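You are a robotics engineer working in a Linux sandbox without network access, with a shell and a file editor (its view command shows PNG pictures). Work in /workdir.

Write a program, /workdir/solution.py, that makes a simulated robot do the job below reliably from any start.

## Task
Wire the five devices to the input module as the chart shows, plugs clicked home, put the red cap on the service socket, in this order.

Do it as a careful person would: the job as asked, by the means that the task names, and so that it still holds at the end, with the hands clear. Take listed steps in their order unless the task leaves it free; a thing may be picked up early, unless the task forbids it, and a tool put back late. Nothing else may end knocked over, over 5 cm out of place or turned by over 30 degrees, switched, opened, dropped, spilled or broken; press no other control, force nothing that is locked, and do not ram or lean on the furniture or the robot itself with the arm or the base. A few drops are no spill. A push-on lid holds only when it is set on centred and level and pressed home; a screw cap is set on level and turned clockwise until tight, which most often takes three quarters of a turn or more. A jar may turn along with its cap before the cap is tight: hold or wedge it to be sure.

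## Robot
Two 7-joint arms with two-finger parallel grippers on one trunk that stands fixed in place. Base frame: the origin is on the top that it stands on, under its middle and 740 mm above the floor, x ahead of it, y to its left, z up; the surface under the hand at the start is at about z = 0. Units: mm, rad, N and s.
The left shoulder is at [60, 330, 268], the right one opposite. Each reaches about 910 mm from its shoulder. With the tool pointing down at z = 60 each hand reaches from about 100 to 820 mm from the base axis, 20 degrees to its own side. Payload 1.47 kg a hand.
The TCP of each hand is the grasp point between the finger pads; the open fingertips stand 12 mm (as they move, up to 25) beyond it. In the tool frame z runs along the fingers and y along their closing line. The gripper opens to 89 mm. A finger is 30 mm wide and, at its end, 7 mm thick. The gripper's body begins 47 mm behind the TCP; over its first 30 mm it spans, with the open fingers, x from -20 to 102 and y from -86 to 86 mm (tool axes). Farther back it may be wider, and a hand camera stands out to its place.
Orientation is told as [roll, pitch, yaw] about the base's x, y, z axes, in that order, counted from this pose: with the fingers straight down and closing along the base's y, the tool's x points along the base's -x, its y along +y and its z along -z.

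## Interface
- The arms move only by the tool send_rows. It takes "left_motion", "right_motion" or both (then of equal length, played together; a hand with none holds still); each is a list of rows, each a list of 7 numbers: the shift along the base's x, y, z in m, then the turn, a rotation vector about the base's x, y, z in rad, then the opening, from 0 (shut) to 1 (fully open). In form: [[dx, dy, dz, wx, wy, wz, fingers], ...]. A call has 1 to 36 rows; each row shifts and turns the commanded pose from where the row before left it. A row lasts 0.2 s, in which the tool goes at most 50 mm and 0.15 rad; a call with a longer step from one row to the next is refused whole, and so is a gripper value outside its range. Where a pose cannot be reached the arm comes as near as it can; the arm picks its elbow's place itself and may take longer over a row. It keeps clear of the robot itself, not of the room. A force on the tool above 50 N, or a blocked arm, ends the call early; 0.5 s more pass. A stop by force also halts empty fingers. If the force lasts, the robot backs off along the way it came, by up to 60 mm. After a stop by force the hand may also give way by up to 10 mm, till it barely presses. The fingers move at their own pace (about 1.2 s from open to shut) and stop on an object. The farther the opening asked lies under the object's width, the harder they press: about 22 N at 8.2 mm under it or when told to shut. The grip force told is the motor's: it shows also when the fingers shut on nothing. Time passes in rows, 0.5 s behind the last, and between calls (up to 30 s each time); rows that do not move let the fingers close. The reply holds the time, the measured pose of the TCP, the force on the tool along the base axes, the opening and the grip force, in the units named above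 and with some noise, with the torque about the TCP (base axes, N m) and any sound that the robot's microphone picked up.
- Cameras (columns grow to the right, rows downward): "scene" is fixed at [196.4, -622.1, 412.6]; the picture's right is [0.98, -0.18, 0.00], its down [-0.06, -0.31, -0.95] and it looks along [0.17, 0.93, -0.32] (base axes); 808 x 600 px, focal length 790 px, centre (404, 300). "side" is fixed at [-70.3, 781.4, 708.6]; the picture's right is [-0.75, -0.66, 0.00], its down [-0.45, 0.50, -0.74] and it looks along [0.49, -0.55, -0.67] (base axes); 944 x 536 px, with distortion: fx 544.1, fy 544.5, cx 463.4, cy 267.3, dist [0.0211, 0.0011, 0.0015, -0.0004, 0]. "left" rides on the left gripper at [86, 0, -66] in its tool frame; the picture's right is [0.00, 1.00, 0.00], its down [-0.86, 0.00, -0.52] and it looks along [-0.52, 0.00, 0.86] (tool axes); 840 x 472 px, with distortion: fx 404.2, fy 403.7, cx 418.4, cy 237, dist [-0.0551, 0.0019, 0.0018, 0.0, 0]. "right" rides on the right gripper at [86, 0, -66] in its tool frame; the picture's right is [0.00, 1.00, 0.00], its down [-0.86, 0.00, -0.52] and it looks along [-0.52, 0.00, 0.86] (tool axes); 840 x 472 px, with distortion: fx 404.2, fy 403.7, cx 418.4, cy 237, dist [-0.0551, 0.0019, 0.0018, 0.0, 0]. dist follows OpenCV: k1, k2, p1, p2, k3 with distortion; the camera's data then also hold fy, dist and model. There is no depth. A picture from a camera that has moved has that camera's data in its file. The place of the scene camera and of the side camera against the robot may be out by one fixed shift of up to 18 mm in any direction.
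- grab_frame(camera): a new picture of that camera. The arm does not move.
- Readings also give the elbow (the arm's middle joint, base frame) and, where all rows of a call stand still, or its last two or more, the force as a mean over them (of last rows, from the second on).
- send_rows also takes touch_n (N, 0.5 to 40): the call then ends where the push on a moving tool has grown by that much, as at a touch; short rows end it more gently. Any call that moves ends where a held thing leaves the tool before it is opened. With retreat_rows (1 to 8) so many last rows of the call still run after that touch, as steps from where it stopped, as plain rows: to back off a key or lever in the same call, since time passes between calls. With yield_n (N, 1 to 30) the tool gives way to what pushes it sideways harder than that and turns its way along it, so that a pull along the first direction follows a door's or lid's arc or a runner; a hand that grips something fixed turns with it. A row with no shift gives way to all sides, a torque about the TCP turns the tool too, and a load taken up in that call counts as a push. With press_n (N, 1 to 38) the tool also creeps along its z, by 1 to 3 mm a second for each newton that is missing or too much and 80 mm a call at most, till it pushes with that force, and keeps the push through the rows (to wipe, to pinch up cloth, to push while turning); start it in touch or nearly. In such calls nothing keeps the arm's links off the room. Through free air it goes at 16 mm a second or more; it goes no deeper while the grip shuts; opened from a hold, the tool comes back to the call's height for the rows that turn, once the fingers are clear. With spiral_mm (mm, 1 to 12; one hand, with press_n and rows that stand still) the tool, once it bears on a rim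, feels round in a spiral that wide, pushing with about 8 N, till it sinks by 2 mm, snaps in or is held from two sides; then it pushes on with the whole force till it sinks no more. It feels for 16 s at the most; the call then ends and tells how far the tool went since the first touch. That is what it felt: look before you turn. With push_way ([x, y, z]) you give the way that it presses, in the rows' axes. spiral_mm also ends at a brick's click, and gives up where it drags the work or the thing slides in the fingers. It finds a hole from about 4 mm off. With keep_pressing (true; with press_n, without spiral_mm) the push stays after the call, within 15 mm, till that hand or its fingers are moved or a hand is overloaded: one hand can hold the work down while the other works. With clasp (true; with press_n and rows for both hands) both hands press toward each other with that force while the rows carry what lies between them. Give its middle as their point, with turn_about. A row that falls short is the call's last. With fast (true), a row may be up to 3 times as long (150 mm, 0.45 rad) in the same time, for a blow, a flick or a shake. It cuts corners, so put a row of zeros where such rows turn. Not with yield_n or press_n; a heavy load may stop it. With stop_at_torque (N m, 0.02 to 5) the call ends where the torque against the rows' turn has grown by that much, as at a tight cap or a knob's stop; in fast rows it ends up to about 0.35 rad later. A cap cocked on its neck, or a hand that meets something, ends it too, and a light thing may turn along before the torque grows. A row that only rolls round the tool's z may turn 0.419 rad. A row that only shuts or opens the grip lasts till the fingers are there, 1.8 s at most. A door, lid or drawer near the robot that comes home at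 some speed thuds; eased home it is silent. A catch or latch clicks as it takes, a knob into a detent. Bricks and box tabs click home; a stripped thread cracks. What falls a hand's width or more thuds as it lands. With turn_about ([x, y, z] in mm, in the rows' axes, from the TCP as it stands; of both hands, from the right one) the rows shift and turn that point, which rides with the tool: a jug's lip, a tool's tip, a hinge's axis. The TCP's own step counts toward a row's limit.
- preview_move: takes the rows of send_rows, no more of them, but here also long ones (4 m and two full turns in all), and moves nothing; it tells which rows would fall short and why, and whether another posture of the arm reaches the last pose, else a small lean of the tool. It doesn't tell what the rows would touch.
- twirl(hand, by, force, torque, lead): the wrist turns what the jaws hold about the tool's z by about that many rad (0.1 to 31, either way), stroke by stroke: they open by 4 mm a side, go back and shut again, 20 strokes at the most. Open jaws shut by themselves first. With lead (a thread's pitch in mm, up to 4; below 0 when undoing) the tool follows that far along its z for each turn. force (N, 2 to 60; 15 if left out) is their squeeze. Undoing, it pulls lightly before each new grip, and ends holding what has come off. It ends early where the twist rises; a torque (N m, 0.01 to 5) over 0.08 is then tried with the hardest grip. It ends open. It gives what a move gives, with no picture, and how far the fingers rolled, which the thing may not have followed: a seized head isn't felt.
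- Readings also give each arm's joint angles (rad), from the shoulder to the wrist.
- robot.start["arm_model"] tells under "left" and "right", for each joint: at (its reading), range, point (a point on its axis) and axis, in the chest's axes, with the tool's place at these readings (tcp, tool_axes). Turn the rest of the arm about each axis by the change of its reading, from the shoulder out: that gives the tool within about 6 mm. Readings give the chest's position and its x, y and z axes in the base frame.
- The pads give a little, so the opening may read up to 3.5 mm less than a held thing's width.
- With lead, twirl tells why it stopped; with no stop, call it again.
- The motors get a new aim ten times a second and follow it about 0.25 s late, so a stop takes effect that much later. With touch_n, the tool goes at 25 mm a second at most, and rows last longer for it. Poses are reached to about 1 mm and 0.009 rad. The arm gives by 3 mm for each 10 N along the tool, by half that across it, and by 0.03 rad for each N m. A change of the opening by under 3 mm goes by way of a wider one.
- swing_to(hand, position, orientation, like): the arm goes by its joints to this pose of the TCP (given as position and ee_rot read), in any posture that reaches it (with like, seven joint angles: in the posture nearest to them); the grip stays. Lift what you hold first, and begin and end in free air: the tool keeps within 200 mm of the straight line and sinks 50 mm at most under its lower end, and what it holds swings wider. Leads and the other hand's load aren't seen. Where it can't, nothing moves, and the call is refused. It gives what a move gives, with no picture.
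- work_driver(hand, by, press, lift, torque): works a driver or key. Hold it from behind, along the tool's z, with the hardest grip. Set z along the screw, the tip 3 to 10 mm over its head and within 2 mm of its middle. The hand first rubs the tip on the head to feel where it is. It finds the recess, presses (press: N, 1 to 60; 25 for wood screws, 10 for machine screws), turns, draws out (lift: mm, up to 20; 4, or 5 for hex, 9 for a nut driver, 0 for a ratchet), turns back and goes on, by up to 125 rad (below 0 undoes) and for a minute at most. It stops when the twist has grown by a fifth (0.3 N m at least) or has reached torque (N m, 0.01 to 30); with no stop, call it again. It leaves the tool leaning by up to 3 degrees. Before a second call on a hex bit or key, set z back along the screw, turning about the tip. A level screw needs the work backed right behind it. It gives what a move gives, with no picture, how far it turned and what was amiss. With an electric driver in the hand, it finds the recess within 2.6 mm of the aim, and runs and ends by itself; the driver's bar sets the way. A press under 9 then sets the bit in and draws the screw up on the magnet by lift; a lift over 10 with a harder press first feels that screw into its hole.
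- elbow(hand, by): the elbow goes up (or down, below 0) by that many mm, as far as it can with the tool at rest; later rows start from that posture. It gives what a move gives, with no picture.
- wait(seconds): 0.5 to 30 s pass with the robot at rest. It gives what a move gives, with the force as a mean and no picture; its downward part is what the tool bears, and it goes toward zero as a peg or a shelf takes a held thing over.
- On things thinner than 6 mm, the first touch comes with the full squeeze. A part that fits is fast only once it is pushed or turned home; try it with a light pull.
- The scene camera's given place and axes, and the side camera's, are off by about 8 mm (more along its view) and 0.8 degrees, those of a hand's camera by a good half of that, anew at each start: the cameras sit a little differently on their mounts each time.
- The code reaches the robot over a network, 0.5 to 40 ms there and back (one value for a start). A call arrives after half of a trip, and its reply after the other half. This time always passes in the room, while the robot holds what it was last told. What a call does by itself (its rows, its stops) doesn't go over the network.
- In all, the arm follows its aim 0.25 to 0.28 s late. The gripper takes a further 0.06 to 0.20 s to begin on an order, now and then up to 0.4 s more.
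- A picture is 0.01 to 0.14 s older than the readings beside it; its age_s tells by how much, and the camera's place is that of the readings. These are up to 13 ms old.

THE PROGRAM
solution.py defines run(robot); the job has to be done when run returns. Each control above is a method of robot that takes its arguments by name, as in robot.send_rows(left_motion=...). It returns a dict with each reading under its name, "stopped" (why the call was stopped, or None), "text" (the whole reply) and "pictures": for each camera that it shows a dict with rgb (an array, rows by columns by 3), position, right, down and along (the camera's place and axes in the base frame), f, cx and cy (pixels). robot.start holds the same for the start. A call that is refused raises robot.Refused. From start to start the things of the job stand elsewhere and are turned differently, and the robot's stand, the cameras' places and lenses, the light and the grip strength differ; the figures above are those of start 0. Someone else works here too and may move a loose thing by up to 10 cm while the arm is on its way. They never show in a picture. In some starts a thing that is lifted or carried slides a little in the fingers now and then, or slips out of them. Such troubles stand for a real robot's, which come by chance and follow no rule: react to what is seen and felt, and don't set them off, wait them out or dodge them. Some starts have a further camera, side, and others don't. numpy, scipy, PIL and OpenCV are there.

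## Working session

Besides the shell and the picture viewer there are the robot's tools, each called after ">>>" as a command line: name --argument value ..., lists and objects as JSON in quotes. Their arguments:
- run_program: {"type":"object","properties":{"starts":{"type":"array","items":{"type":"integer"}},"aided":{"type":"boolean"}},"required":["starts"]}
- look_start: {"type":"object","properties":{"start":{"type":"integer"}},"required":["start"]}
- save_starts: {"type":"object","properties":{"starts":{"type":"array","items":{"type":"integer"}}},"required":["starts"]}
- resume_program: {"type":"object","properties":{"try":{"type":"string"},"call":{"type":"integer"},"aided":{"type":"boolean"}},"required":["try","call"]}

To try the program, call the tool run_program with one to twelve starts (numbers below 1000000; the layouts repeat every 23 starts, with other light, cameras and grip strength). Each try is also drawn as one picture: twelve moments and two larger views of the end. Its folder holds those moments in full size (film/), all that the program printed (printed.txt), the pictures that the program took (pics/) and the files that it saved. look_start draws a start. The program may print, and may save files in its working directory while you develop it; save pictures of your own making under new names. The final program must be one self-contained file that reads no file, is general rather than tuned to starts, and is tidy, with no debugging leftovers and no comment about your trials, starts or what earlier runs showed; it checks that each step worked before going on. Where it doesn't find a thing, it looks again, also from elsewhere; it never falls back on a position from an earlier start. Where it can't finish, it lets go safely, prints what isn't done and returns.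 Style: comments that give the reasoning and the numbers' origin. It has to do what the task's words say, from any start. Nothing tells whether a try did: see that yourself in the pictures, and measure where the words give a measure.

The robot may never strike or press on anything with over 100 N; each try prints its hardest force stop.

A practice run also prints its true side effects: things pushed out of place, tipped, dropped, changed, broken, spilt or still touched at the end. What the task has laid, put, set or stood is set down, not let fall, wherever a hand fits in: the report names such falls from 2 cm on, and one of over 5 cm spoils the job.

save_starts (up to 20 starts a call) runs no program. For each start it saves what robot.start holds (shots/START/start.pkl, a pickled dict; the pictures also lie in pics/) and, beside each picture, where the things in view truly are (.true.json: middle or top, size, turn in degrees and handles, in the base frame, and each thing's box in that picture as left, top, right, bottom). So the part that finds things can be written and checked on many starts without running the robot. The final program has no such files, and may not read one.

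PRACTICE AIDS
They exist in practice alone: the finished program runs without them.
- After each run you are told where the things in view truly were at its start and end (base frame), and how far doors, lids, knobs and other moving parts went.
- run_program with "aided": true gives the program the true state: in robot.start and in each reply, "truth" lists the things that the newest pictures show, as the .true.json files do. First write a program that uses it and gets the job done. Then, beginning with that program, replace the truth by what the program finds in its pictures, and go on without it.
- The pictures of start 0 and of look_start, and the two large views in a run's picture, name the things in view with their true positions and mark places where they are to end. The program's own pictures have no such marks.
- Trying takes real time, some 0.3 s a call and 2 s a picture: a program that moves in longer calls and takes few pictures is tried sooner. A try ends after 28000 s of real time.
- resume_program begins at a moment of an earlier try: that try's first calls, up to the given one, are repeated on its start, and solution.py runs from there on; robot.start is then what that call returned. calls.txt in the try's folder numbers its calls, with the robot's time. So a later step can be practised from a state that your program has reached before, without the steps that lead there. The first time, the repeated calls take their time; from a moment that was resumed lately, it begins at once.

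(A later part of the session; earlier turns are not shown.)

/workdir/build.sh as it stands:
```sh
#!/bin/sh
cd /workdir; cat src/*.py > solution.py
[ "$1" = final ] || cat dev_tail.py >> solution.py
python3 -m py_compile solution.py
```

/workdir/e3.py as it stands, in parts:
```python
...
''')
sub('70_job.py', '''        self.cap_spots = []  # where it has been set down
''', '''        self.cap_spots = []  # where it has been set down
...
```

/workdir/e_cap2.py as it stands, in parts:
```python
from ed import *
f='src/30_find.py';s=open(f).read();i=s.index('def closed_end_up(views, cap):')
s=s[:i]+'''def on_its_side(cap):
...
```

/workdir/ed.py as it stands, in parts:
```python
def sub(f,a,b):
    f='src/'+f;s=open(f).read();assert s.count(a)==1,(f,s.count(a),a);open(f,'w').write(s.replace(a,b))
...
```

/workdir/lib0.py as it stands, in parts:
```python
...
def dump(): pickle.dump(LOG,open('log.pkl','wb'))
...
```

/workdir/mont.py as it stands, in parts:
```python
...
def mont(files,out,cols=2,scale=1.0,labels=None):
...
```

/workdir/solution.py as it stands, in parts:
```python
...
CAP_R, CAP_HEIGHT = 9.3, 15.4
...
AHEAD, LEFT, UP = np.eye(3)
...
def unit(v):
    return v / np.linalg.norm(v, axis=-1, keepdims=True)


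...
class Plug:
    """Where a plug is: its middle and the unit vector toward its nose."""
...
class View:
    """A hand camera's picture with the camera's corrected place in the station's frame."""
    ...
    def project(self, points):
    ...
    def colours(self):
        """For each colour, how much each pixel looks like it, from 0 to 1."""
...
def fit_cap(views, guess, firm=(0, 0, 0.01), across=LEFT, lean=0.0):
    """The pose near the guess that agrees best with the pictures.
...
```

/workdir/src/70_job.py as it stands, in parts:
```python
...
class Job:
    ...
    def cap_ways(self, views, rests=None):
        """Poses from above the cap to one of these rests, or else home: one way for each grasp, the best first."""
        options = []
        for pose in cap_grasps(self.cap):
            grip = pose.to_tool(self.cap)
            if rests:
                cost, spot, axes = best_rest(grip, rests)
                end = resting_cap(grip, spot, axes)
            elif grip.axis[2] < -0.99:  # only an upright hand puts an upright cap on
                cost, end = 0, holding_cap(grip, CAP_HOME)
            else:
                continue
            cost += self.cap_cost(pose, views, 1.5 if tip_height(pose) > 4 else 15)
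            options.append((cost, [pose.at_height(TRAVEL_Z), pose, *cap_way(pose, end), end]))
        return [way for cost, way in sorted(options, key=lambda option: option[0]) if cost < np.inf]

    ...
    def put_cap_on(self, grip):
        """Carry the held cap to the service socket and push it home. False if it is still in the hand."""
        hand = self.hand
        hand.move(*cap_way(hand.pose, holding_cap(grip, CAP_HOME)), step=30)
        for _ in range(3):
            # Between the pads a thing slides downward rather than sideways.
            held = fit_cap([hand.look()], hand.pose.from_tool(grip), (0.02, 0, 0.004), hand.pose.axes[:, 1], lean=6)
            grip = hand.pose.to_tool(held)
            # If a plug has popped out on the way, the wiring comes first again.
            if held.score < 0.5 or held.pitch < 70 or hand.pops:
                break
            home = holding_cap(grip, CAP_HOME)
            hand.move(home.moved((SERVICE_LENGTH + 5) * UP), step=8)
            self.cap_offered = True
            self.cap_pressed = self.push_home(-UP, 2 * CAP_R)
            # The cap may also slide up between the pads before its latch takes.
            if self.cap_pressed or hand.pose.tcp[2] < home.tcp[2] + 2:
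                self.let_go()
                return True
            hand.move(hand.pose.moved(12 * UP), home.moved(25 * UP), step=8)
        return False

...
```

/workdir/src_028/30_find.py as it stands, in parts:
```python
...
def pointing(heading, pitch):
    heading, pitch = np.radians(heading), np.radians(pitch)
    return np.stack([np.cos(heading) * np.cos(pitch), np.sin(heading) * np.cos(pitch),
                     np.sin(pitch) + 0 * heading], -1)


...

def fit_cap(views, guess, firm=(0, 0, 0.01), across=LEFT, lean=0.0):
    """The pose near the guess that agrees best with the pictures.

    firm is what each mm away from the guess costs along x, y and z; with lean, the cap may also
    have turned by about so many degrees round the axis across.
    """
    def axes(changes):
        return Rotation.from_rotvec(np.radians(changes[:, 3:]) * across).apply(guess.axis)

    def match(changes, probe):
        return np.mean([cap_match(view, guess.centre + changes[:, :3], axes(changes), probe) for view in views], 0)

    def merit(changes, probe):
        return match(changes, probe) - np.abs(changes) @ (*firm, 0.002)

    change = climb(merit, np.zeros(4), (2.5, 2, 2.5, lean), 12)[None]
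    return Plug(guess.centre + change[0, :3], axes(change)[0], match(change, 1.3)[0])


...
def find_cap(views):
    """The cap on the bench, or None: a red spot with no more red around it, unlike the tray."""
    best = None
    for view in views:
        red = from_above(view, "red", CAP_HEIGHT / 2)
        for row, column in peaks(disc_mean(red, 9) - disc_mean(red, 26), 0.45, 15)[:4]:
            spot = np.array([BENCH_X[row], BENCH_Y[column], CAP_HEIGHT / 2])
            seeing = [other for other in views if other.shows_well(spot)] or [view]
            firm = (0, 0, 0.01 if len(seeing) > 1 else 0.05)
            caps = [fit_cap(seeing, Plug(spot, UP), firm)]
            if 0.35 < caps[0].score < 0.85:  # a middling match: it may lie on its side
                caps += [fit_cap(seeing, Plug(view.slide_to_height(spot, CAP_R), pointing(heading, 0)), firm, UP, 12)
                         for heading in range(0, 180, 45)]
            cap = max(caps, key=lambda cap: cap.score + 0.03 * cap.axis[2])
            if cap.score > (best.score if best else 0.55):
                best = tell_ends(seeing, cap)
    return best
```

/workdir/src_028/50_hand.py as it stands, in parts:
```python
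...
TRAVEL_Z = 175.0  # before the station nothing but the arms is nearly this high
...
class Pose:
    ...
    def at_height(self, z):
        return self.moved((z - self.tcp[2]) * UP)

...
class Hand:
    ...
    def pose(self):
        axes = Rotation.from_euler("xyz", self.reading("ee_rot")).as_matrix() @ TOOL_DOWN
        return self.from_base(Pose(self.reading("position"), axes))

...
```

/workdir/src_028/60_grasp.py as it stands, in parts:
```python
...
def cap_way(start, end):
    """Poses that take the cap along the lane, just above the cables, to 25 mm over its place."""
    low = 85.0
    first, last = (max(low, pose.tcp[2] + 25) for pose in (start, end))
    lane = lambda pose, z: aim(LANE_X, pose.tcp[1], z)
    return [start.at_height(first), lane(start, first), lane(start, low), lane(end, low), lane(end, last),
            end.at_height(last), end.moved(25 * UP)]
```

View /workdir/v/a.png

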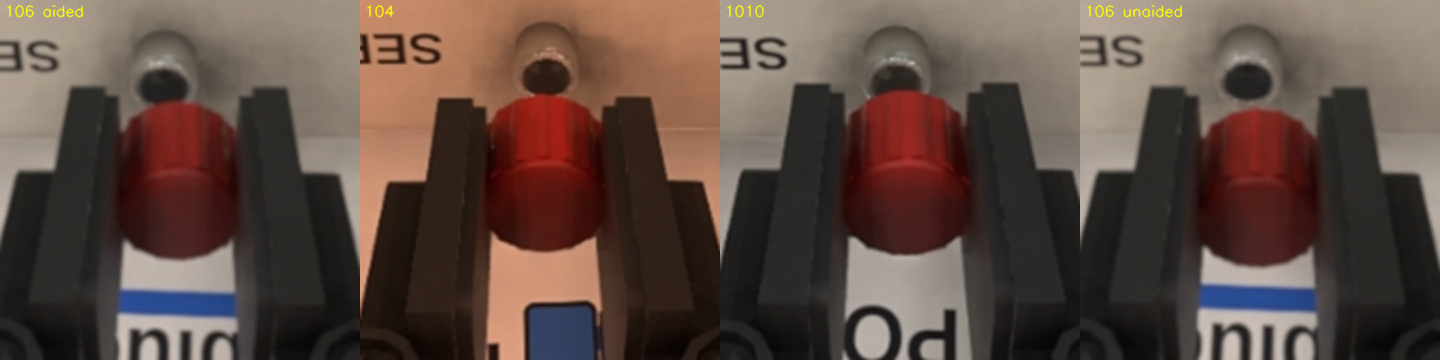

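```bash
cd /workdir && ./build.sh final && cat > t_cap4.py <<'E'
import pickle, glob, cv2, numpy as np, os, re
from solution import *
import solution as S
np.set_printoptions(precision=1,suppress=True,linewidth=200)
def load():
    if os.path.exists('capheld.pkl'): return pickle.load(open('capheld.pkl','rb'))
    out=[]
    for d in sorted(glob.glob('runs/02[3-8]*')+glob.glob('runs/03[5-9]*')):
        if not os.path.exists(d+'/log.pkl'): continue
        L=pickle.load(open(d+'/log.pkl','rb')); T=open(d+'/detail.txt').read()
        for i,e in enumerate(L):
            if e['tag']=='put_cap_on':
                m=re.search(r'pic %d put_cap_on\n\s+fit_cap 1 \[(.*?)\] (\d+) ([\d.]+) moved \[(.*?)\]'%i,T)
                c,mv=(np.array(m.group(k).split(),float) for k in (1,4))
                out.append((d[5:],{k:e[k] for k in ('cam','opening','cal','p','R')},c-mv,c,int(m.group(2))))
    pickle.dump(out,open('capheld.pkl','wb')); return out
def view(e):
    c=dict(e['cam']); c['rgb']=cv2.imdecode(c['rgb'],1); return View(c,e['opening'],e['cal'])
def draw(v,cap,img=None,col=(0,255,0)):
    K=4
    if img is None: img=cv2.resize(v.rgb[250:400,350:490,::-1],None,fx=K,fy=K,interpolation=cv2.INTER_CUBIC)
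    a=unit(np.cross(cap.axis,LEFT)); b=np.cross(cap.axis,a); t=np.radians(np.arange(0,360,10))[:,None]
    for s in (-1,1):
        p=(v.project(cap.centre+s*CAP_HEIGHT/2*cap.axis+CAP_R*(np.cos(t)*a+np.sin(t)*b))-(350,250)+.5)*K
        for q in p: cv2.circle(img,tuple(q.astype(int).tolist()),1,col,-1)
    return img
if __name__=='__main__':
    from mont import mont
    D=load(); ims=[];lab=[]
    for n,e,exp,c,p in sorted(D,key=lambda r:r[4])[:3]:
        v=view(e); cap=fit_cap([v],Plug(exp,UP),(0.02,0,0.004),e['R'][:,1],lean=6)
        im=draw(v,cap); draw(v,fit_cap([v],Plug(exp,UP),(0.02,0,0.004)),im,(255,255,0)); ims.append(im); lab.append(f'{n} {cap.pitch:.0f}')
        r=(v.colours['red'][250:400,350:490]*255).astype(np.uint8); r=cv2.cvtColor(cv2.resize(r,None,fx=4,fy=4),cv2.COLOR_GRAY2BGR); ims.append(draw(v,cap,r,(0,0,255))); lab.append('')
    mont([ims[k] for k in (0,2,4,1,3,5)],'v/a.png',3,0.75,labels=[lab[k] for k in (0,2,4,1,3,5)])
E
python3 t_cap4.py
```

```text
(no output)
```

View /workdir/v/a.png

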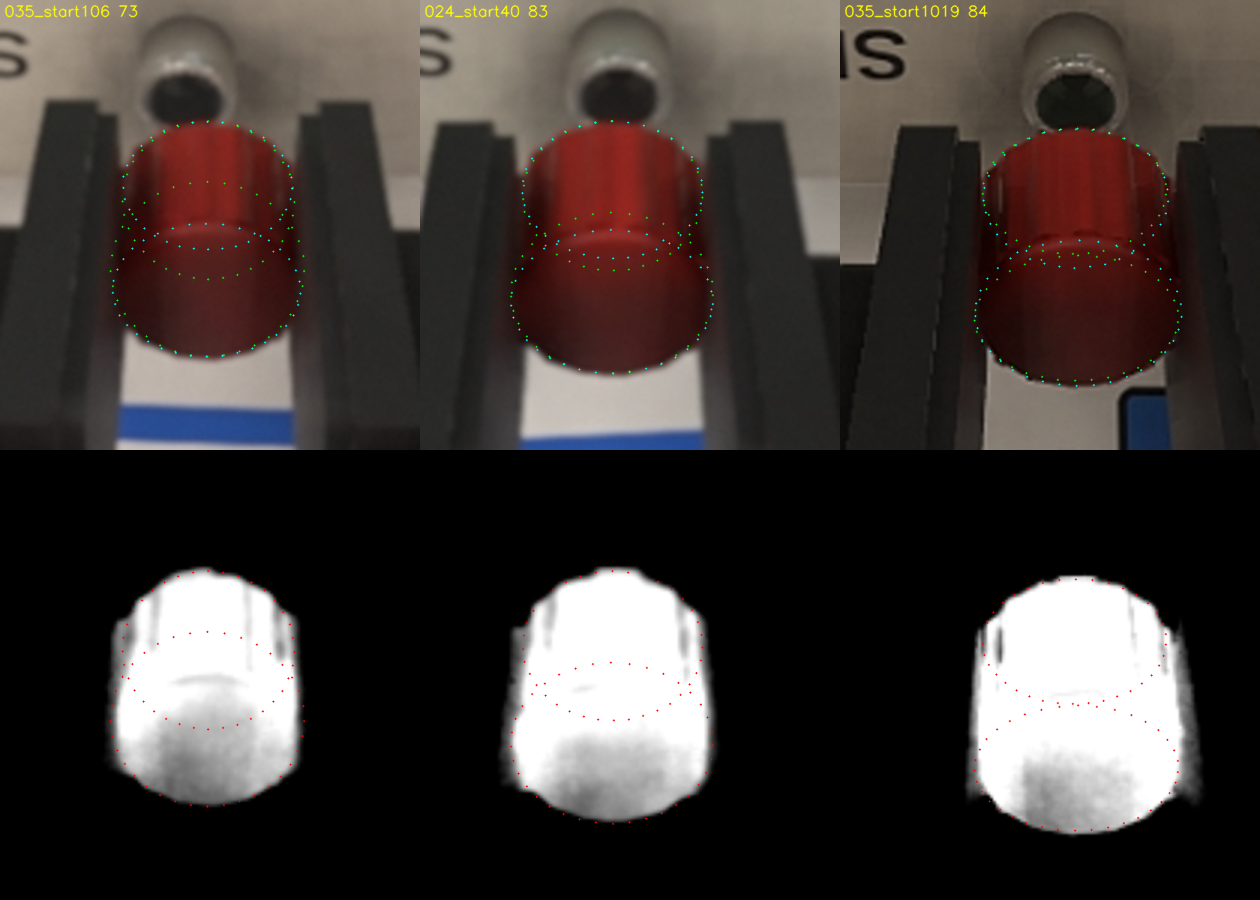

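```bash
cd /workdir && cat > e4.py <<'E'
from ed import *
sub('30_find.py', '''def fit_cap(views, guess, firm=(0, 0, 0.01), across=LEFT, lean=0.0):
    """The pose near the guess that agrees best with the pictures.

    firm is what each mm away from the guess costs along x, y and z; with lean, the cap may also
    have turned by about so many degrees round the axis across.
    """
    def axes(changes):
        return Rotation.from_rotvec(np.radians(changes[:, 3:]) * across).apply(guess.axis)
''', '''def fit_cap(views, guess, firm=(0, 0, 0.01), spin=0.0):
    """The pose near the guess that agrees best with the pictures.

    firm is what each mm away from the guess costs along x, y and z, and spin is about how many
    degrees its heading may be off. The outline is too round to tell a lean.
    """
    def axes(changes):
        return Rotation.from_rotvec(np.radians(changes[:, 3:]) * UP).apply(guess.axis)
''')
sub('30_find.py', '(2.5, 2, 2.5, lean), 12)', '(2.5, 2, 2.5, spin), 12)')
sub('30_find.py', 'pointing(heading, 0)), firm, UP, 12)', 'pointing(heading, 0)), firm, 12)')
sub('70_job.py', '(0.02, 0, 0.004), hand.pose.axes[:, 1], lean=6)', '(0.02, 0, 0.004))')
sub('70_job.py', 'if held.score < 0.5 or held.pitch < 70 or hand.pops:', 'if held.score < 0.5 or hand.pops:')
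sub('70_job.py', '[pose.at_height(TRAVEL_Z), pose, *cap_way(pose, end), end]))', '[pose.at_height(TRAVEL_Z), pose, *cap_way(pose, end), end, end.at_height(TRAVEL_Z)]))')
E
python3 e4.py; ./build.sh; python3 chk.py; cat show.py | head -20; python3 show.py 035_start1019 55,59,63,67,71,75 2 0.8
```

```text
undefined set()
unused set()
attr? set()
long [] 1950
import sys,pickle,cv2
from mont import mont
def load(run):
    L=pickle.load(open(f'runs/{run}/log.pkl','rb'))
    for e in L:
        if e['cam']['rgb'].ndim<3: e['cam']['rgb']=cv2.imdecode(e['cam']['rgb'],1)
    return L
if __name__=='__main__':
    L=load(sys.argv[1]);sel=sys.argv[2].split(',');cols=int(sys.argv[3]);sc=float(sys.argv[4])
    def ok(i,e):
        for s in sel:
            if s==e['tag'] or s==str(i):return True
            if '-' in s and s[0].isdigit():
                a,b=s.split('-')
                if int(a)<=i<=int(b):return True
    I=[i for i,e in enumerate(L) if ok(i,e)]
    mont([L[i]['cam']['rgb'][...,::-1].copy() for i in I],sys.argv[5] if len(sys.argv)>5 else 'v/a.png',cols,sc,[f"{i} {L[i]['tag']} {L[i]['hand']}" for i in I])
```

View /workdir/v/a.png

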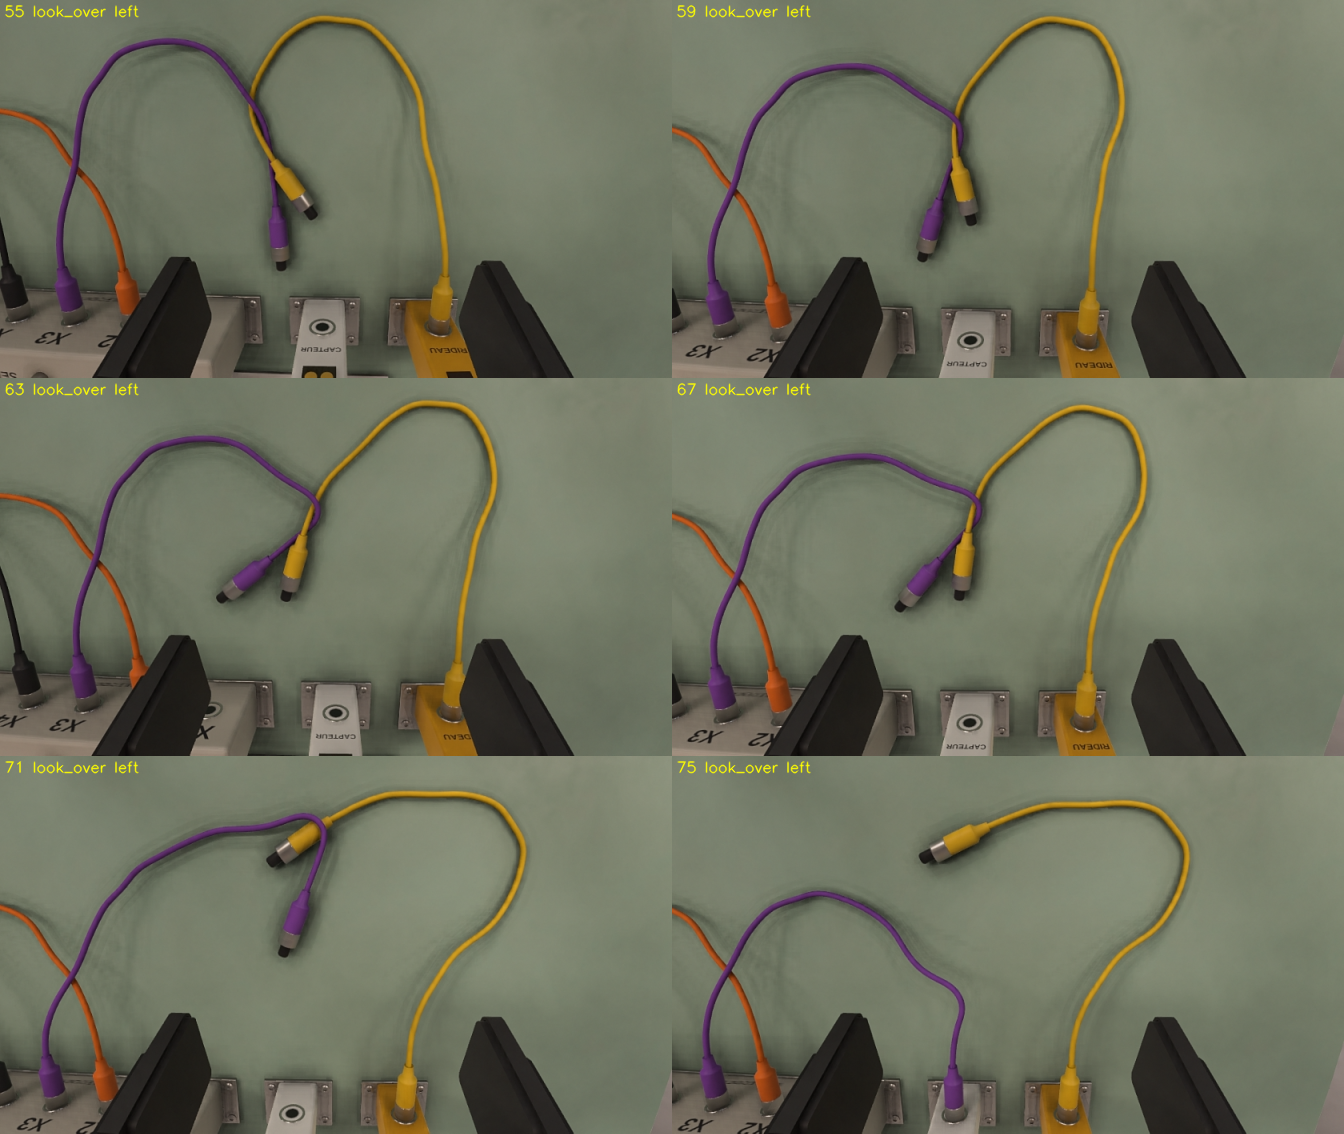

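>>> run_program --starts '[1026,1049,1053,1059,1096,1097,1003,1004,1005,1006,1007]' --aided true

```text
start 1026: the program ran to its end; ended at 643 s after 374 calls; force stops 0; side effects: none; picture: runs/036_start1026/film.png
truly, at the start (base frame, mm): yellow lead middle [208.0, 507.0, 3.0]; yellow plug middle [332.0, 489.0, 8.0], turned -119.0 degrees; yellow plug middle [289.0, 412.0, 8.0], turned -119.0 degrees; orange lead middle [216.0, 191.0, 3.0]; orange plug middle [340.0, 208.0, 8.0], turned -103.0 degrees; orange plug middle [320.0, 122.0, 8.0], turned -103.0 degrees; purple lead middle [246.0, 349.0, 3.0]; purple plug middle [369.0, 372.0, 8.0], turned -100.0 degrees; purple plug middle [353.0, 286.0, 8.0], turned -100.0 degrees; black lead middle [193.0, 59.0, 3.0]; black plug middle [318.0, 71.0, 8.0], turned -105.0 degrees; black plug middle [295.0, -14.0, 8.0], turned -105.0 degrees; blue lead middle [212.0, -50.0, 3.0]; blue plug middle [335.0, -76.0, 8.0], turned -122.0 degrees; blue plug middle [288.0, -150.0, 8.0], turned -122.0 degrees; service socket middle [452.0, 200.0, 90.0], turned -90.0 degrees
truly, at the end (base frame, mm): yellow lead middle [305.0, 396.0, 26.0]; yellow plug middle [412.0, 490.0, 46.0], turned -90.0 degrees; yellow plug middle [412.0, 300.0, 46.0], turned -91.0 degrees; orange lead middle [312.0, 131.0, 28.0]; orange plug middle [412.0, 250.0, 46.0], turned -90.0 degrees; orange plug middle [412.0, 10.0, 46.0], turned -91.0 degrees; purple lead middle [306.0, 299.0, 23.0]; purple plug middle [412.0, 399.0, 44.0], turned -89.0 degrees; purple plug middle [412.0, 200.0, 46.0], turned -91.0 degrees; black lead middle [310.0, 40.0, 25.0]; black plug middle [412.0, 150.0, 46.0], turned -90.0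 degrees; black plug middle [412.0, -70.0, 46.0], turned -90.0 degrees; blue lead middle [314.0, -25.0, 30.0]; blue plug middle [412.0, 100.0, 46.0], turned -90.0 degrees; blue plug middle [412.0, -150.0, 46.0], turned -91.0 degrees; service socket middle [452.0, 200.0, 90.0], turned -90.0 degrees
Setback: the left arm fell short.
Setback: no way to take the plug for X1.
All ten plugs are home and the cap is on.
cpu 133 MB 312 min 29

start 1049: the program ran to its end; ended at 522 s after 284 calls; force stops 0; side effects: none; picture: runs/036_start1049/film.png
truly, at the start (base frame, mm): yellow lead middle [208.0, 507.0, 3.0]; yellow plug middle [332.0, 489.0, 8.0], turned -119.0 degrees; yellow plug middle [289.0, 412.0, 8.0], turned -119.0 degrees; orange lead middle [216.0, 191.0, 3.0]; orange plug middle [340.0, 208.0, 8.0], turned -103.0 degrees; orange plug middle [320.0, 122.0, 8.0], turned -103.0 degrees; purple lead middle [246.0, 349.0, 3.0]; purple plug middle [369.0, 373.0, 8.0], turned -100.0 degrees; purple plug middle [353.0, 286.0, 8.0], turned -100.0 degrees; black lead middle [193.0, 59.0, 3.0]; black plug middle [318.0, 71.0, 8.0], turned -105.0 degrees; black plug middle [295.0, -14.0, 8.0], turned -105.0 degrees; blue lead middle [212.0, -50.0, 3.0]; blue plug middle [335.0, -75.0, 8.0], turned -122.0 degrees; blue plug middle [288.0, -150.0, 8.0], turned -122.0 degrees; service socket middle [452.0, 200.0, 90.0], turned -90.0 degrees
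truly, at the end (base frame, mm): yellow lead middle [305.0, 394.0, 25.0]; yellow plug middle [412.0, 490.0, 46.0], turned -89.0 degrees; yellow plug middle [412.0, 300.0, 46.0], turned -90.0 degrees; orange lead middle [313.0, 131.0, 27.0]; orange plug middle [412.0, 250.0, 45.0], turned -90.0 degrees; orange plug middle [412.0, 10.0, 46.0], turned -90.0 degrees; purple lead middle [306.0, 299.0, 26.0]; purple plug middle [412.0, 400.0, 46.0], turned -90.0 degrees; purple plug middle [412.0, 200.0, 46.0], turned -90.0 degrees; black lead middle [310.0, 41.0, 25.0]; black plug middle [412.0, 150.0, 46.0], turned -90.0 degrees; black plug middle [412.0, -70.0, 46.0], turned -90.0 degrees; blue lead middle [315.0, -25.0, 31.0]; blue plug middle [412.0, 100.0, 46.0], turned -90.0 degrees; blue plug middle [412.0, -150.0, 46.0], turned -90.0 degrees; service socket middle [452.0, 200.0, 90.0], turned -90.0 degrees
All ten plugs are home and the cap is on.
cpu 112 MB 312 min 23

start 1053: the program ran to its end; ended at 578 s after 325 calls; force stops 0; side effects: none; picture: runs/036_start1053/film.png
truly, at the start (base frame, mm): yellow lead middle [166.0, 164.0, 3.0]; yellow plug middle [241.0, 264.0, 8.0], turned -58.0 degrees; yellow plug middle [288.0, 189.0, 8.0], turned -58.0 degrees; orange lead middle [212.0, -48.0, 3.0]; orange plug middle [319.0, 17.0, 8.0], turned -79.0 degrees; orange plug middle [335.0, -70.0, 8.0], turned -79.0 degrees; purple lead middle [182.0, 6.0, 4.0]; purple plug middle [296.0, 58.0, 8.0], turned -87.0 degrees; purple plug middle [301.0, -29.0, 8.0], turned -86.0 degrees; black lead middle [211.0, -148.0, 3.0]; black plug middle [331.0, -114.0, 8.0], turned -95.0 degrees; black plug middle [323.0, -202.0, 8.0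], turned -95.0 degrees; blue lead middle [261.0, -312.0, 3.0]; blue plug middle [373.0, -257.0, 8.0], turned -84.0 degrees; blue plug middle [382.0, -344.0, 8.0], turned -84.0 degrees; service socket middle [452.0, 0.0, 90.0], turned -90.0 degrees
truly, at the end (base frame, mm): yellow lead middle [305.0, 194.0, 25.0]; yellow plug middle [413.0, 290.0, 45.0], turned -90.0 degrees; yellow plug middle [412.0, 100.0, 45.0], turned -90.0 degrees; orange lead middle [312.0, -70.0, 27.0]; orange plug middle [412.0, 50.0, 46.0], turned -90.0 degrees; orange plug middle [412.0, -190.0, 45.0], turned -90.0 degrees; purple lead middle [306.0, 99.0, 27.0]; purple plug middle [412.0, 200.0, 45.0], turned -90.0 degrees; purple plug middle [412.0, 0.0, 46.0], turned -89.0 degrees; black lead middle [310.0, -160.0, 25.0]; black plug middle [412.0, -50.0, 46.0], turned -90.0 degrees; black plug middle [412.0, -270.0, 46.0], turned -90.0 degrees; blue lead middle [314.0, -226.0, 30.0]; blue plug middle [412.0, -100.0, 46.0], turned -89.0 degrees; blue plug middle [412.0, -350.0, 46.0], turned -90.0 degrees; service socket middle [452.0, 0.0, 90.0], turned -90.0 degrees
All ten plugs are home and the cap is on.
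cpu 122 MB 312 min 27

start 1059: the program ran to its end; ended at 484 s after 278 calls; force stops 0; side effects: none; picture: runs/036_start1059/film.png
truly, at the start (base frame, mm): yellow lead middle [241.0, 303.0, 3.0]; yellow plug middle [337.0, 384.0, 8.0], turned -71.0 degrees; yellow plug middle [366.0, 301.0, 8.0], turned -71.0 degrees; orange lead middle [236.0, 200.0, 6.0]; orange plug middle [363.0, 212.0, 8.0], turned -98.0 degrees; orange plug middle [337.0, 139.0, 8.0], turned -107.0 degrees; purple lead middle [247.0, 193.0, 3.0]; purple plug middle [351.0, 253.0, 8.0], turned -81.0 degrees; purple plug middle [375.0, 167.0, 8.0], turned -86.0 degrees; black lead middle [201.0, 77.0, 3.0]; black plug middle [325.0, 59.0, 8.0], turned -117.0 degrees; black plug middle [283.0, -15.0, 8.0], turned -121.0 degrees; blue lead middle [242.0, -196.0, 3.0]; blue plug middle [358.0, -150.0, 8.0], turned -89.0 degrees; blue plug middle [360.0, -238.0, 8.0], turned -89.0 degrees; service socket middle [452.0, 100.0, 90.0], turned -90.0 degrees
truly, at the end (base frame, mm): yellow lead middle [305.0, 294.0, 25.0]; yellow plug middle [412.0, 390.0, 46.0], turned -89.0 degrees; yellow plug middle [412.0, 200.0, 46.0], turned -90.0 degrees; orange lead middle [312.0, 30.0, 30.0]; orange plug middle [412.0, 150.0, 46.0], turned -90.0 degrees; orange plug middle [412.0, -90.0, 46.0], turned -89.0 degrees; purple lead middle [307.0, 201.0, 25.0]; purple plug middle [412.0, 300.0, 46.0], turned -90.0 degrees; purple plug middle [412.0, 100.0, 46.0], turned -91.0 degrees; black lead middle [310.0, -61.0, 24.0]; black plug middle [412.0, 50.0, 46.0], turned -90.0 degrees; black plug middle [412.0, -170.0, 45.0], turned -90.0 degrees; blue lead middle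 [316.0, -126.0, 26.0]; blue plug middle [412.0, 0.0, 46.0], turned -90.0 degrees; blue plug middle [412.0, -250.0, 46.0], turned -90.0 degrees; scrap tray middle [320.0, -410.0, 18.0], turned -90.0 degrees
All ten plugs are home and the cap is on.
cpu 110 MB 311 min 24

start 1096: the program ran to its end; ended at 580 s after 324 calls; force stops 0; side effects: none; picture: runs/036_start1096/film.png
truly, at the start (base frame, mm): yellow lead middle [160.0, 196.0, 5.0]; yellow plug middle [239.0, 293.0, 8.0], turned -60.0 degrees; yellow plug middle [283.0, 216.0, 8.0], turned -61.0 degrees; orange lead middle [254.0, 76.0, 3.0]; orange plug middle [375.0, 107.0, 8.0], turned -96.0 degrees; orange plug middle [365.0, 20.0, 8.0], turned -96.0 degrees; purple lead middle [252.0, 203.0, 3.0]; purple plug middle [360.0, 266.0, 8.0], turned -80.0 degrees; purple plug middle [375.0, 179.0, 8.0], turned -81.0 degrees; black lead middle [217.0, -32.0, 3.0]; black plug middle [342.0, -23.0, 8.0], turned -106.0 degrees; black plug middle [317.0, -107.0, 8.0], turned -106.0 degrees; blue lead middle [170.0, -175.0, 3.0]; blue plug middle [294.0, -169.0, 8.0], turned -108.0 degrees; blue plug middle [268.0, -252.0, 8.0], turned -108.0 degrees; service socket middle [452.0, 100.0, 90.0], turned -90.0 degrees
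truly, at the end (base frame, mm): yellow lead middle [305.0, 294.0, 26.0]; yellow plug middle [412.0, 390.0, 46.0], turned -88.0 degrees; yellow plug middle [412.0, 200.0, 46.0], turned -91.0 degrees; orange lead middle [313.0, 31.0, 26.0]; orange plug middle [412.0, 150.0, 46.0], turned -90.0 degrees; orange plug middle [412.0, -90.0, 45.0], turned -90.0 degrees; purple lead middle [306.0, 198.0, 27.0]; purple plug middle [412.0, 300.0, 46.0], turned -90.0 degrees; purple plug middle [412.0, 100.0, 45.0], turned -90.0 degrees; black lead middle [310.0, -60.0, 23.0]; black plug middle [412.0, 50.0, 45.0], turned -90.0 degrees; black plug middle [412.0, -170.0, 45.0], turned -90.0 degrees; blue lead middle [315.0, -126.0, 29.0]; blue plug middle [412.0, 0.0, 46.0], turned -90.0 degrees; blue plug middle [412.0, -250.0, 46.0], turned -90.0 degrees; service socket middle [452.0, 100.0, 90.0], turned -90.0 degrees
All ten plugs are home and the cap is on.
cpu 125 MB 309 min 28

start 1097: the program ran to its end; ended at 518 s after 296 calls; force stops 0; side effects: none; picture: runs/036_start1097/film.png
truly, at the start (base frame, mm): yellow lead middle [246.0, 240.0, 3.0]; yellow plug middle [360.0, 291.0, 8.0], turned -87.0 degrees; yellow plug middle [366.0, 203.0, 8.0], turned -87.0 degrees; orange lead middle [254.0, 62.0, 3.0]; orange plug middle [366.0, 117.0, 8.0], turned -85.0 degrees; orange plug middle [375.0, 30.0, 8.0], turned -85.0 degrees; purple lead middle [198.0, 185.0, 5.0]; purple plug middle [312.0, 239.0, 8.0], turned -81.0 degrees; purple plug middle [317.0, 154.0, 8.0], turned -86.0 degrees; black lead middle [235.0, -109.0, 3.0]; black plug middle [327.0, -24.0, 8.0], turned -68.0 degrees; black plug middle [360.0, -105.0, 8.0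], turned -68.0 degrees; blue lead middle [192.0, -175.0, 5.0]; blue plug middle [316.0, -171.0, 8.0], turned -107.0 degrees; blue plug middle [288.0, -255.0, 8.0], turned -110.0 degrees; service socket middle [452.0, 100.0, 90.0], turned -90.0 degrees
truly, at the end (base frame, mm): yellow lead middle [305.0, 296.0, 24.0]; yellow plug middle [412.0, 390.0, 46.0], turned -90.0 degrees; yellow plug middle [412.0, 200.0, 46.0], turned -91.0 degrees; orange lead middle [314.0, 30.0, 25.0]; orange plug middle [412.0, 150.0, 45.0], turned -90.0 degrees; orange plug middle [412.0, -90.0, 46.0], turned -90.0 degrees; purple lead middle [306.0, 200.0, 27.0]; purple plug middle [412.0, 300.0, 46.0], turned -90.0 degrees; purple plug middle [412.0, 100.0, 46.0], turned -91.0 degrees; black lead middle [310.0, -61.0, 24.0]; black plug middle [412.0, 50.0, 45.0], turned -90.0 degrees; black plug middle [412.0, -170.0, 46.0], turned -89.0 degrees; blue lead middle [314.0, -126.0, 30.0]; blue plug middle [412.0, 0.0, 46.0], turned -89.0 degrees; blue plug middle [412.0, -250.0, 45.0], turned -90.0 degrees; service socket middle [452.0, 100.0, 90.0], turned -90.0 degrees
All ten plugs are home and the cap is on.
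cpu 121 MB 311 min 26

start 1003: the program ran to its end; ended at 515 s after 284 calls; force stops 0; side effects: none; picture: runs/036_start1003/film.png
truly, at the start (base frame, mm): yellow lead middle [208.0, 507.0, 3.0]; yellow plug middle [332.0, 489.0, 8.0], turned -119.0 degrees; yellow plug middle [289.0, 412.0, 8.0], turned -119.0 degrees; orange lead middle [216.0, 191.0, 3.0]; orange plug middle [340.0, 208.0, 8.0], turned -103.0 degrees; orange plug middle [320.0, 122.0, 8.0], turned -103.0 degrees; purple lead middle [246.0, 349.0, 3.0]; purple plug middle [369.0, 373.0, 8.0], turned -100.0 degrees; purple plug middle [353.0, 286.0, 8.0], turned -100.0 degrees; black lead middle [193.0, 59.0, 3.0]; black plug middle [318.0, 71.0, 8.0], turned -105.0 degrees; black plug middle [295.0, -14.0, 8.0], turned -105.0 degrees; blue lead middle [212.0, -50.0, 3.0]; blue plug middle [335.0, -75.0, 8.0], turned -122.0 degrees; blue plug middle [288.0, -150.0, 8.0], turned -122.0 degrees; service socket middle [452.0, 200.0, 90.0], turned -90.0 degrees
truly, at the end (base frame, mm): yellow lead middle [306.0, 394.0, 25.0]; yellow plug middle [412.0, 491.0, 46.0], turned -90.0 degrees; yellow plug middle [412.0, 300.0, 46.0], turned -90.0 degrees; orange lead middle [313.0, 131.0, 27.0]; orange plug middle [412.0, 250.0, 46.0], turned -90.0 degrees; orange plug middle [412.0, 10.0, 46.0], turned -90.0 degrees; purple lead middle [306.0, 299.0, 26.0]; purple plug middle [412.0, 400.0, 46.0], turned -90.0 degrees; purple plug middle [412.0, 200.0, 46.0], turned -90.0 degrees; black lead middle [310.0, 40.0, 24.0]; black plug middle [412.0, 150.0, 45.0], turned -90.0 degrees; black plug middle [412.0, -70.0, 46.0], turned -90.0 degrees; blue lead middle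 [315.0, -26.0, 30.0]; blue plug middle [412.0, 100.0, 46.0], turned -90.0 degrees; blue plug middle [412.0, -151.0, 46.0], turned -89.0 degrees; service socket middle [452.0, 200.0, 90.0], turned -90.0 degrees
All ten plugs are home and the cap is on.
cpu 113 MB 311 min 24

start 1004: the program ran to its end; ended at 616 s after 353 calls; force stops 0; side effects: none; picture: runs/036_start1004/film.png
truly, at the start (base frame, mm): yellow lead middle [160.0, 196.0, 5.0]; yellow plug middle [239.0, 293.0, 8.0], turned -60.0 degrees; yellow plug middle [283.0, 217.0, 8.0], turned -61.0 degrees; orange lead middle [254.0, 76.0, 3.0]; orange plug middle [375.0, 108.0, 8.0], turned -96.0 degrees; orange plug middle [365.0, 20.0, 8.0], turned -96.0 degrees; purple lead middle [252.0, 203.0, 3.0]; purple plug middle [360.0, 266.0, 8.0], turned -80.0 degrees; purple plug middle [375.0, 179.0, 8.0], turned -80.0 degrees; black lead middle [217.0, -31.0, 3.0]; black plug middle [342.0, -22.0, 8.0], turned -106.0 degrees; black plug middle [317.0, -107.0, 8.0], turned -106.0 degrees; blue lead middle [170.0, -175.0, 3.0]; blue plug middle [294.0, -169.0, 8.0], turned -108.0 degrees; blue plug middle [268.0, -252.0, 8.0], turned -108.0 degrees; service socket middle [452.0, 100.0, 90.0], turned -90.0 degrees
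truly, at the end (base frame, mm): yellow lead middle [305.0, 294.0, 25.0]; yellow plug middle [412.0, 390.0, 46.0], turned -90.0 degrees; yellow plug middle [412.0, 200.0, 46.0], turned -91.0 degrees; orange lead middle [312.0, 30.0, 28.0]; orange plug middle [412.0, 150.0, 46.0], turned -90.0 degrees; orange plug middle [412.0, -90.0, 46.0], turned -90.0 degrees; purple lead middle [307.0, 201.0, 24.0]; purple plug middle [412.0, 300.0, 46.0], turned -90.0 degrees; purple plug middle [412.0, 100.0, 46.0], turned -91.0 degrees; black lead middle [310.0, -60.0, 24.0]; black plug middle [412.0, 50.0, 45.0], turned -90.0 degrees; black plug middle [412.0, -170.0, 45.0], turned -89.0 degrees; blue lead middle [315.0, -126.0, 29.0]; blue plug middle [412.0, 0.0, 46.0], turned -90.0 degrees; blue plug middle [412.0, -250.0, 45.0], turned -90.0 degrees; service socket middle [452.0, 100.0, 90.0], turned -90.0 degrees
All ten plugs are home and the cap is on.
cpu 145 MB 309 min 30

start 1005: the program ran to its end; ended at 508 s after 297 calls; force stops 0; side effects: none; picture: runs/036_start1005/film.png
truly, at the start (base frame, mm): yellow lead middle [246.0, 240.0, 3.0]; yellow plug middle [360.0, 291.0, 8.0], turned -87.0 degrees; yellow plug middle [366.0, 203.0, 8.0], turned -87.0 degrees; orange lead middle [254.0, 62.0, 3.0]; orange plug middle [366.0, 117.0, 8.0], turned -85.0 degrees; orange plug middle [375.0, 30.0, 8.0], turned -85.0 degrees; purple lead middle [198.0, 185.0, 5.0]; purple plug middle [312.0, 239.0, 8.0], turned -81.0 degrees; purple plug middle [317.0, 154.0, 8.0], turned -86.0 degrees; black lead middle [235.0, -109.0, 3.0]; black plug middle [327.0, -24.0, 8.0], turned -68.0 degrees; black plug middle [360.0, -105.0, 8.0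], turned -68.0 degrees; blue lead middle [192.0, -175.0, 5.0]; blue plug middle [316.0, -171.0, 8.0], turned -107.0 degrees; blue plug middle [288.0, -255.0, 8.0], turned -110.0 degrees; service socket middle [452.0, 100.0, 90.0], turned -90.0 degrees
truly, at the end (base frame, mm): yellow lead middle [305.0, 295.0, 24.0]; yellow plug middle [412.0, 390.0, 46.0], turned -90.0 degrees; yellow plug middle [412.0, 200.0, 45.0], turned -90.0 degrees; orange lead middle [313.0, 31.0, 26.0]; orange plug middle [412.0, 150.0, 46.0], turned -90.0 degrees; orange plug middle [412.0, -90.0, 46.0], turned -90.0 degrees; purple lead middle [305.0, 200.0, 28.0]; purple plug middle [412.0, 300.0, 46.0], turned -90.0 degrees; purple plug middle [413.0, 100.0, 45.0], turned -90.0 degrees; black lead middle [310.0, -61.0, 23.0]; black plug middle [412.0, 50.0, 45.0], turned -90.0 degrees; black plug middle [412.0, -170.0, 46.0], turned -90.0 degrees; blue lead middle [314.0, -126.0, 29.0]; blue plug middle [412.0, 0.0, 46.0], turned -89.0 degrees; blue plug middle [412.0, -250.0, 45.0], turned -90.0 degrees; service socket middle [452.0, 100.0, 90.0], turned -90.0 degrees
All ten plugs are home and the cap is on.
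cpu 120 MB 314 min 25

start 1006: the program ran to its end; ended at 561 s after 318 calls; force stops 0; side effects: none; picture: runs/036_start1006/film.png
truly, at the start (base frame, mm): yellow lead middle [252.0, 369.0, 3.0]; yellow plug middle [338.0, 442.0, 8.0], turned -78.0 degrees; yellow plug middle [389.0, 365.0, 8.0], turned -77.0 degrees; orange lead middle [255.0, 220.0, 3.0]; orange plug middle [373.0, 259.0, 8.0], turned -92.0 degrees; orange plug middle [371.0, 171.0, 8.0], turned -93.0 degrees; purple lead middle [255.0, 356.0, 4.0]; purple plug middle [382.0, 400.0, 8.0], turned -87.0 degrees; purple plug middle [361.0, 309.0, 8.0], turned -86.0 degrees; black lead middle [239.0, 191.0, 6.0]; black plug middle [359.0, 225.0, 8.0], turned -92.0 degrees; black plug middle [354.0, 146.0, 8.0], turned -95.0 degrees; blue lead middle [244.0, 109.0, 3.0]; blue plug middle [364.0, 72.0, 8.0], turned -128.0 degrees; blue plug middle [310.0, 3.0, 8.0], turned -128.0 degrees; service socket middle [452.0, 250.0, 90.0], turned -90.0 degrees
truly, at the end (base frame, mm): yellow lead middle [305.0, 444.0, 25.0]; yellow plug middle [412.0, 540.0, 46.0], turned -89.0 degrees; yellow plug middle [412.0, 350.0, 46.0], turned -90.0 degrees; orange lead middle [314.0, 181.0, 24.0]; orange plug middle [412.0, 300.0, 45.0], turned -90.0 degrees; orange plug middle [412.0, 60.0, 45.0], turned -91.0 degrees; purple lead middle [306.0, 351.0, 28.0]; purple plug middle [412.0, 450.0, 46.0], turned -90.0 degrees; purple plug middle [412.0, 250.0, 46.0], turned -90.0 degrees; black lead middle [309.0, 90.0, 26.0]; black plug middle [412.0, 200.0, 46.0], turned -90.0 degrees; black plug middle [412.0, -20.0, 46.0], turned -91.0 degrees; blue lead middle [316.0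, 23.0, 24.0]; blue plug middle [412.0, 150.0, 45.0], turned -89.0 degrees; blue plug middle [412.0, -100.0, 46.0], turned -89.0 degrees; filter bowl middle [320.0, -450.0, 74.0], turned -90.0 degrees
All ten plugs are home and the cap is on.
cpu 121 MB 309 min 26

start 1007: the program ran to its end; ended at 1593 s after 1042 calls; force stops 0; side effects: fm service/cap tipped; picture: runs/036_start1007/film.png
truly, at the start (base frame, mm): yellow lead middle [166.0, 164.0, 3.0]; yellow plug middle [241.0, 264.0, 8.0], turned -58.0 degrees; yellow plug middle [288.0, 189.0, 8.0], turned -58.0 degrees; orange lead middle [212.0, -48.0, 3.0]; orange plug middle [319.0, 17.0, 8.0], turned -79.0 degrees; orange plug middle [335.0, -70.0, 8.0], turned -79.0 degrees; purple lead middle [182.0, 6.0, 4.0]; purple plug middle [296.0, 58.0, 8.0], turned -87.0 degrees; purple plug middle [301.0, -29.0, 8.0], turned -86.0 degrees; black lead middle [211.0, -148.0, 3.0]; black plug middle [331.0, -114.0, 8.0], turned -95.0 degrees; black plug middle [323.0, -202.0, 8.0], turned -95.0 degrees; blue lead middle [261.0, -312.0, 3.0]; blue plug middle [373.0, -257.0, 8.0], turned -84.0 degrees; blue plug middle [382.0, -344.0, 8.0], turned -84.0 degrees; service socket middle [452.0, 0.0, 90.0], turned -90.0 degrees
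truly, at the end (base frame, mm): yellow lead middle [305.0, 194.0, 23.0]; yellow plug middle [412.0, 290.0, 46.0], turned -89.0 degrees; yellow plug middle [412.0, 100.0, 44.0], turned -90.0 degrees; orange lead middle [312.0, -70.0, 29.0]; orange plug middle [412.0, 50.0, 46.0], turned -90.0 degrees; orange plug middle [412.0, -190.0, 46.0], turned -90.0 degrees; purple lead middle [306.0, 101.0, 26.0]; purple plug middle [412.0, 200.0, 45.0], turned -90.0 degrees; purple plug middle [412.0, 0.0, 46.0], turned -91.0 degrees; black lead middle [310.0, -160.0, 24.0]; black plug middle [412.0, -50.0, 46.0], turned -90.0 degrees; black plug middle [412.0, -270.0, 46.0], turned -90.0 degrees; blue lead middle [314.0, -226.0, 30.0]; blue plug middle [412.0, -100.0, 45.0], turned -90.0 degrees; blue plug middle [412.0, -350.0, 45.0], turned -90.0 degrees; service socket middle [452.0, 0.0, 90.0], turned -90.0 degrees
Setback: stopped in row 8 (right hand): the held thing left the tool; the commanded pose is now the measured o
Setback: stopped in row 7 (left hand): the held thing left the tool; the commanded pose is now the measured on
Setback: stopped in row 8 (right hand): the held thing left the tool; the commanded pose is now the measured o
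Setback: the cap does not go on.
Setback: the cap is no longer where it was.
Setback: the cap is nowhere to be seen.
Setback: the cap is nowhere to be seen.
Setback: the cap is nowhere to be seen.
Setback: the cap is nowhere to be seen.
Setback: the cap is nowhere to be seen.
Setback: the cap is nowhere to be seen.
Setback: the cap is nowhere to be seen.
Setback: the cap is nowhere to be seen.
Setback: the cap is nowhere to be seen.
Setback: the cap is nowhere to be seen.
Setback: the cap is nowhere to be seen.
Setback: the cap is nowhere to be seen.
Setback: the cap is nowhere to be seen.
Setback: the cap is nowhere to be seen.
Setback: the cap is nowhere to be seen.
Not done: the cap on the service socket.
cpu 341 MB 483 min 60
```

```bash
cd /workdir; grep -v "nowhere" runs/036_start1007/sum.txt | cut -c1-170 | tail -22; awk '/>> pick_cap/{n++} n>=2' runs/036_start1007/detail.txt | sed "s/'head pan, tilt: [^']*'//" | cut -c1-290 | head -70
```

```text
stock 0 [] None
stock 0 [] None
stock 0 [] None
stock 0 [] None
stock 0 [] None
stock 0 [] None
stock 0 [] None
stock 0 [] None
stock 0 [] None
stock 0 [] None
stock 0 [] None
stock 0 [] None
stock 0 [] None
stock 0 [] None
stock 0 [] None
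stock 0 [] None
stock 0 [] None
stock 0 [] None
stock 0 [] None
stock 0 [] None
stock 0 [] None
Not done: the cap on the service socket.
>> pick_cap 676s #82 ri cap (-22,-426,8 h0 p90 s0.89) t-0 h-0 cost 0.2
   r 681.8 [ -21.4 -426.8   81.4] e [ 0.5 -0.5  0.1] f [ 0.6 -0.1  0.1] o 30.0  
   pic 82 pick_cap
   fit_cap 3 [ -21.9 -426.3    7.6] 90 0.91 moved [-0.1  0.1 -0.1]
   r 684.3 [ -22.8 -426.4   47.5] e [-0.8 -0.2  1.2] f [-0.4  0.  -0.1] o 30.0 {'touch_n': 4} 
   r 687.1 [ -21.5 -425.5   30.6] e [0.5 0.7 1.3] f [-0.3  0.4 -0.7] o 30.0 {'touch_n': 4} 
   r 688.4 [ -21.5 -425.7   29.4] e  f [-0.3 -1.3  0.5] o 18.8  
>> put_cap_on 
   r 695.0 [ 21.8  -0.9 139.7] e [-0.6 -0.9 -0.4] f [ 1.1 -0.2  0.5] o 1.4  
   pic 83 put_cap_on
   fit_cap 1 [ 21.4  -3.1 117.9] 90 0.0 moved [-0.  -2.3  0. ]
   r 702.9 [ -19.6 -461.    53.8] e [-0.  -1.  -0.7] f [ 0.3 -0.1 -0.6] o 1.4  
>> put_down 
   r 703.6 [ -19.9 -459.9   44.5] e [-0.3  0.1 -0. ] f [-0.3  0.5 -0.1] o 1.4  
   r 705.4 [ -18.8 -459.3   30.6] e [0.8 0.7 0.1] f [-0.3  0.3  0.3] o 1.4 {'touch_n': 4} 
   r 706.5 [ -18.8 -459.3   30.7] e  f [ 1.  -0.1 -0.6] o 10.8  
   r 707.9 [ -29.3 -458.7   97.7] e [-0.4  0.6  2. ] f [0.3 0.1 0. ] o 10.8  
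   r 709.7 [ -29.1 -458.7   97.6] e  f [ 0.   0.3 -0.1] o 88.8  ['heard: thud']
PRINT Setback: the cap does not go on.
>> recover 
   r 711.1 [ -30.1 -459.3  174.7] e [-1.  -0.6 -0.3] f [ 0.4  0.2 -0.1] o 88.8  
   r 712.9 [ -99.6 -381.8  327.1] e [ 0.1 -2.2 -2.6] f [ 0.2  0.3 -0.1] o 88.8  
   posture right ('inward',) 712.9 [0.84, -0.96, -0.61, 2.32, -0.49, 1.67, -2.74]
>> look_at_cap 
>> look_over 
   r 714.7 [ -74.4 -356.4  175.5] e [0.6 3.2 0.5] f [-0.3  0.3 -0.6] o 88.8  
   pic 84 look_over
   r 716.1 [ -74.2 -429.1  175. ] e [ 0.8  0.5 -0. ] f [-0.2 -0.2  0.4] o 88.8  
   pic 85 look_over
PRINT Setback: the cap is no longer where it was.
>> recover 
   r 718.2 [ -98.3 -381.   331.8] e [ 1.4 -1.4  2.1] f [0.3 0.  0.7] o 88.8  
   posture right ('inward',) 718.2 [0.8, -0.93, -0.59, 2.31, -0.46, 1.65, -2.77]
>> scan_half 
   r 719.9 [-128.3 -348.1  234.7] e [ 1.7  1.9 -0.3] f [-0.7  0.2  0.4] o 0.0  
   pic 86 scan_half
   r 721.6 [-131.1 -229.8  236. ] e [-1.1  0.2  1. ] f [-0.1  0.4  0.1] o 0.0  
   pic 87 scan_half
   r 723.2 [-133.3 -109.8  234.8] e [-3.3  0.2 -0.2] f [1.2 0.2 0. ] o 0.0  
   pic 88 scan_half
   r 725.3 [ -98.  -379.   328.9] e [ 1.7  0.6 -0.8] f [-0.2  0.6 -0.4] o 0.0  
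   posture left ('inward',) 629.4 [0.93, -1.0, -0.64, 2.3, -0.52, 1.72, -2.68]
>> scan_half 
   l 727.1 [-130.4  249.7  234.8] e [-0.4 -0.3 -0.2] f [0.6 0.1 0.7] o 0.0  
   pic 89 scan_half
   l 728.7 [-130.   129.8  233.4] e [ 0.  -0.2 -1.6] f [-0.6  0.  -0.1] o 0.0  
   pic 90 scan_half
   l 730.4 [-131.     8.8  234.4] e [-1.  -1.2 -0.6] f [ 0.3  0.4 -0.1] o 0.0  
   pic 91 scan_half
   seating CAMERA -0.9078664521591016
   seating CAPTEUR 0.3100537866989635
   seating PORTE -0.4818485987695921
   seating RIDEAU 0.15010587216540697
   seating VOYANT -0.4687743799043762
   seating X1 -0.5187654886903317
   seating X2 0.05511074515143445
   seating X3 -0.2515791498462061
   seating X4 -0.6640082521085278
   seating X5 -0.06937119330555676
   loose {}
   l 736.1 [-100.9  379.1  329.1] e [-1.2  0.2 -0.8] f [-0.1 -0.7  0.3] o 0.0  
   posture left ('inward',) 736.1 [1.0, -1.06, -0.65, 2.3, -0.57, 1.75, -2.62]
>> scan_half 
   l 737.8 [-130.3  290.2  274.9] e [-0.3  0.2 -0.1] f [-0.7  0.  -0.1] o 0.0  
   pic 92 scan_half
   l 739.5 [-130.6  170.6  273.3] e [-0.6  0.6 -1.7] f [ 0.2  0.2 -0.3] o 0.0  
   pic 93 scan_half
   l 741.1 [-127.8   50.1  274. ] e [ 2.2  0.1 -1. ] f [-0.8 -0.6 -0.8] o 0.0  
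   pic 94 scan_half
   l 744.1 [-100.1  379.1  332.2] e [-0.4  0.2  2.3] f [-0.7  0.3  0. ] o 0.0  
```

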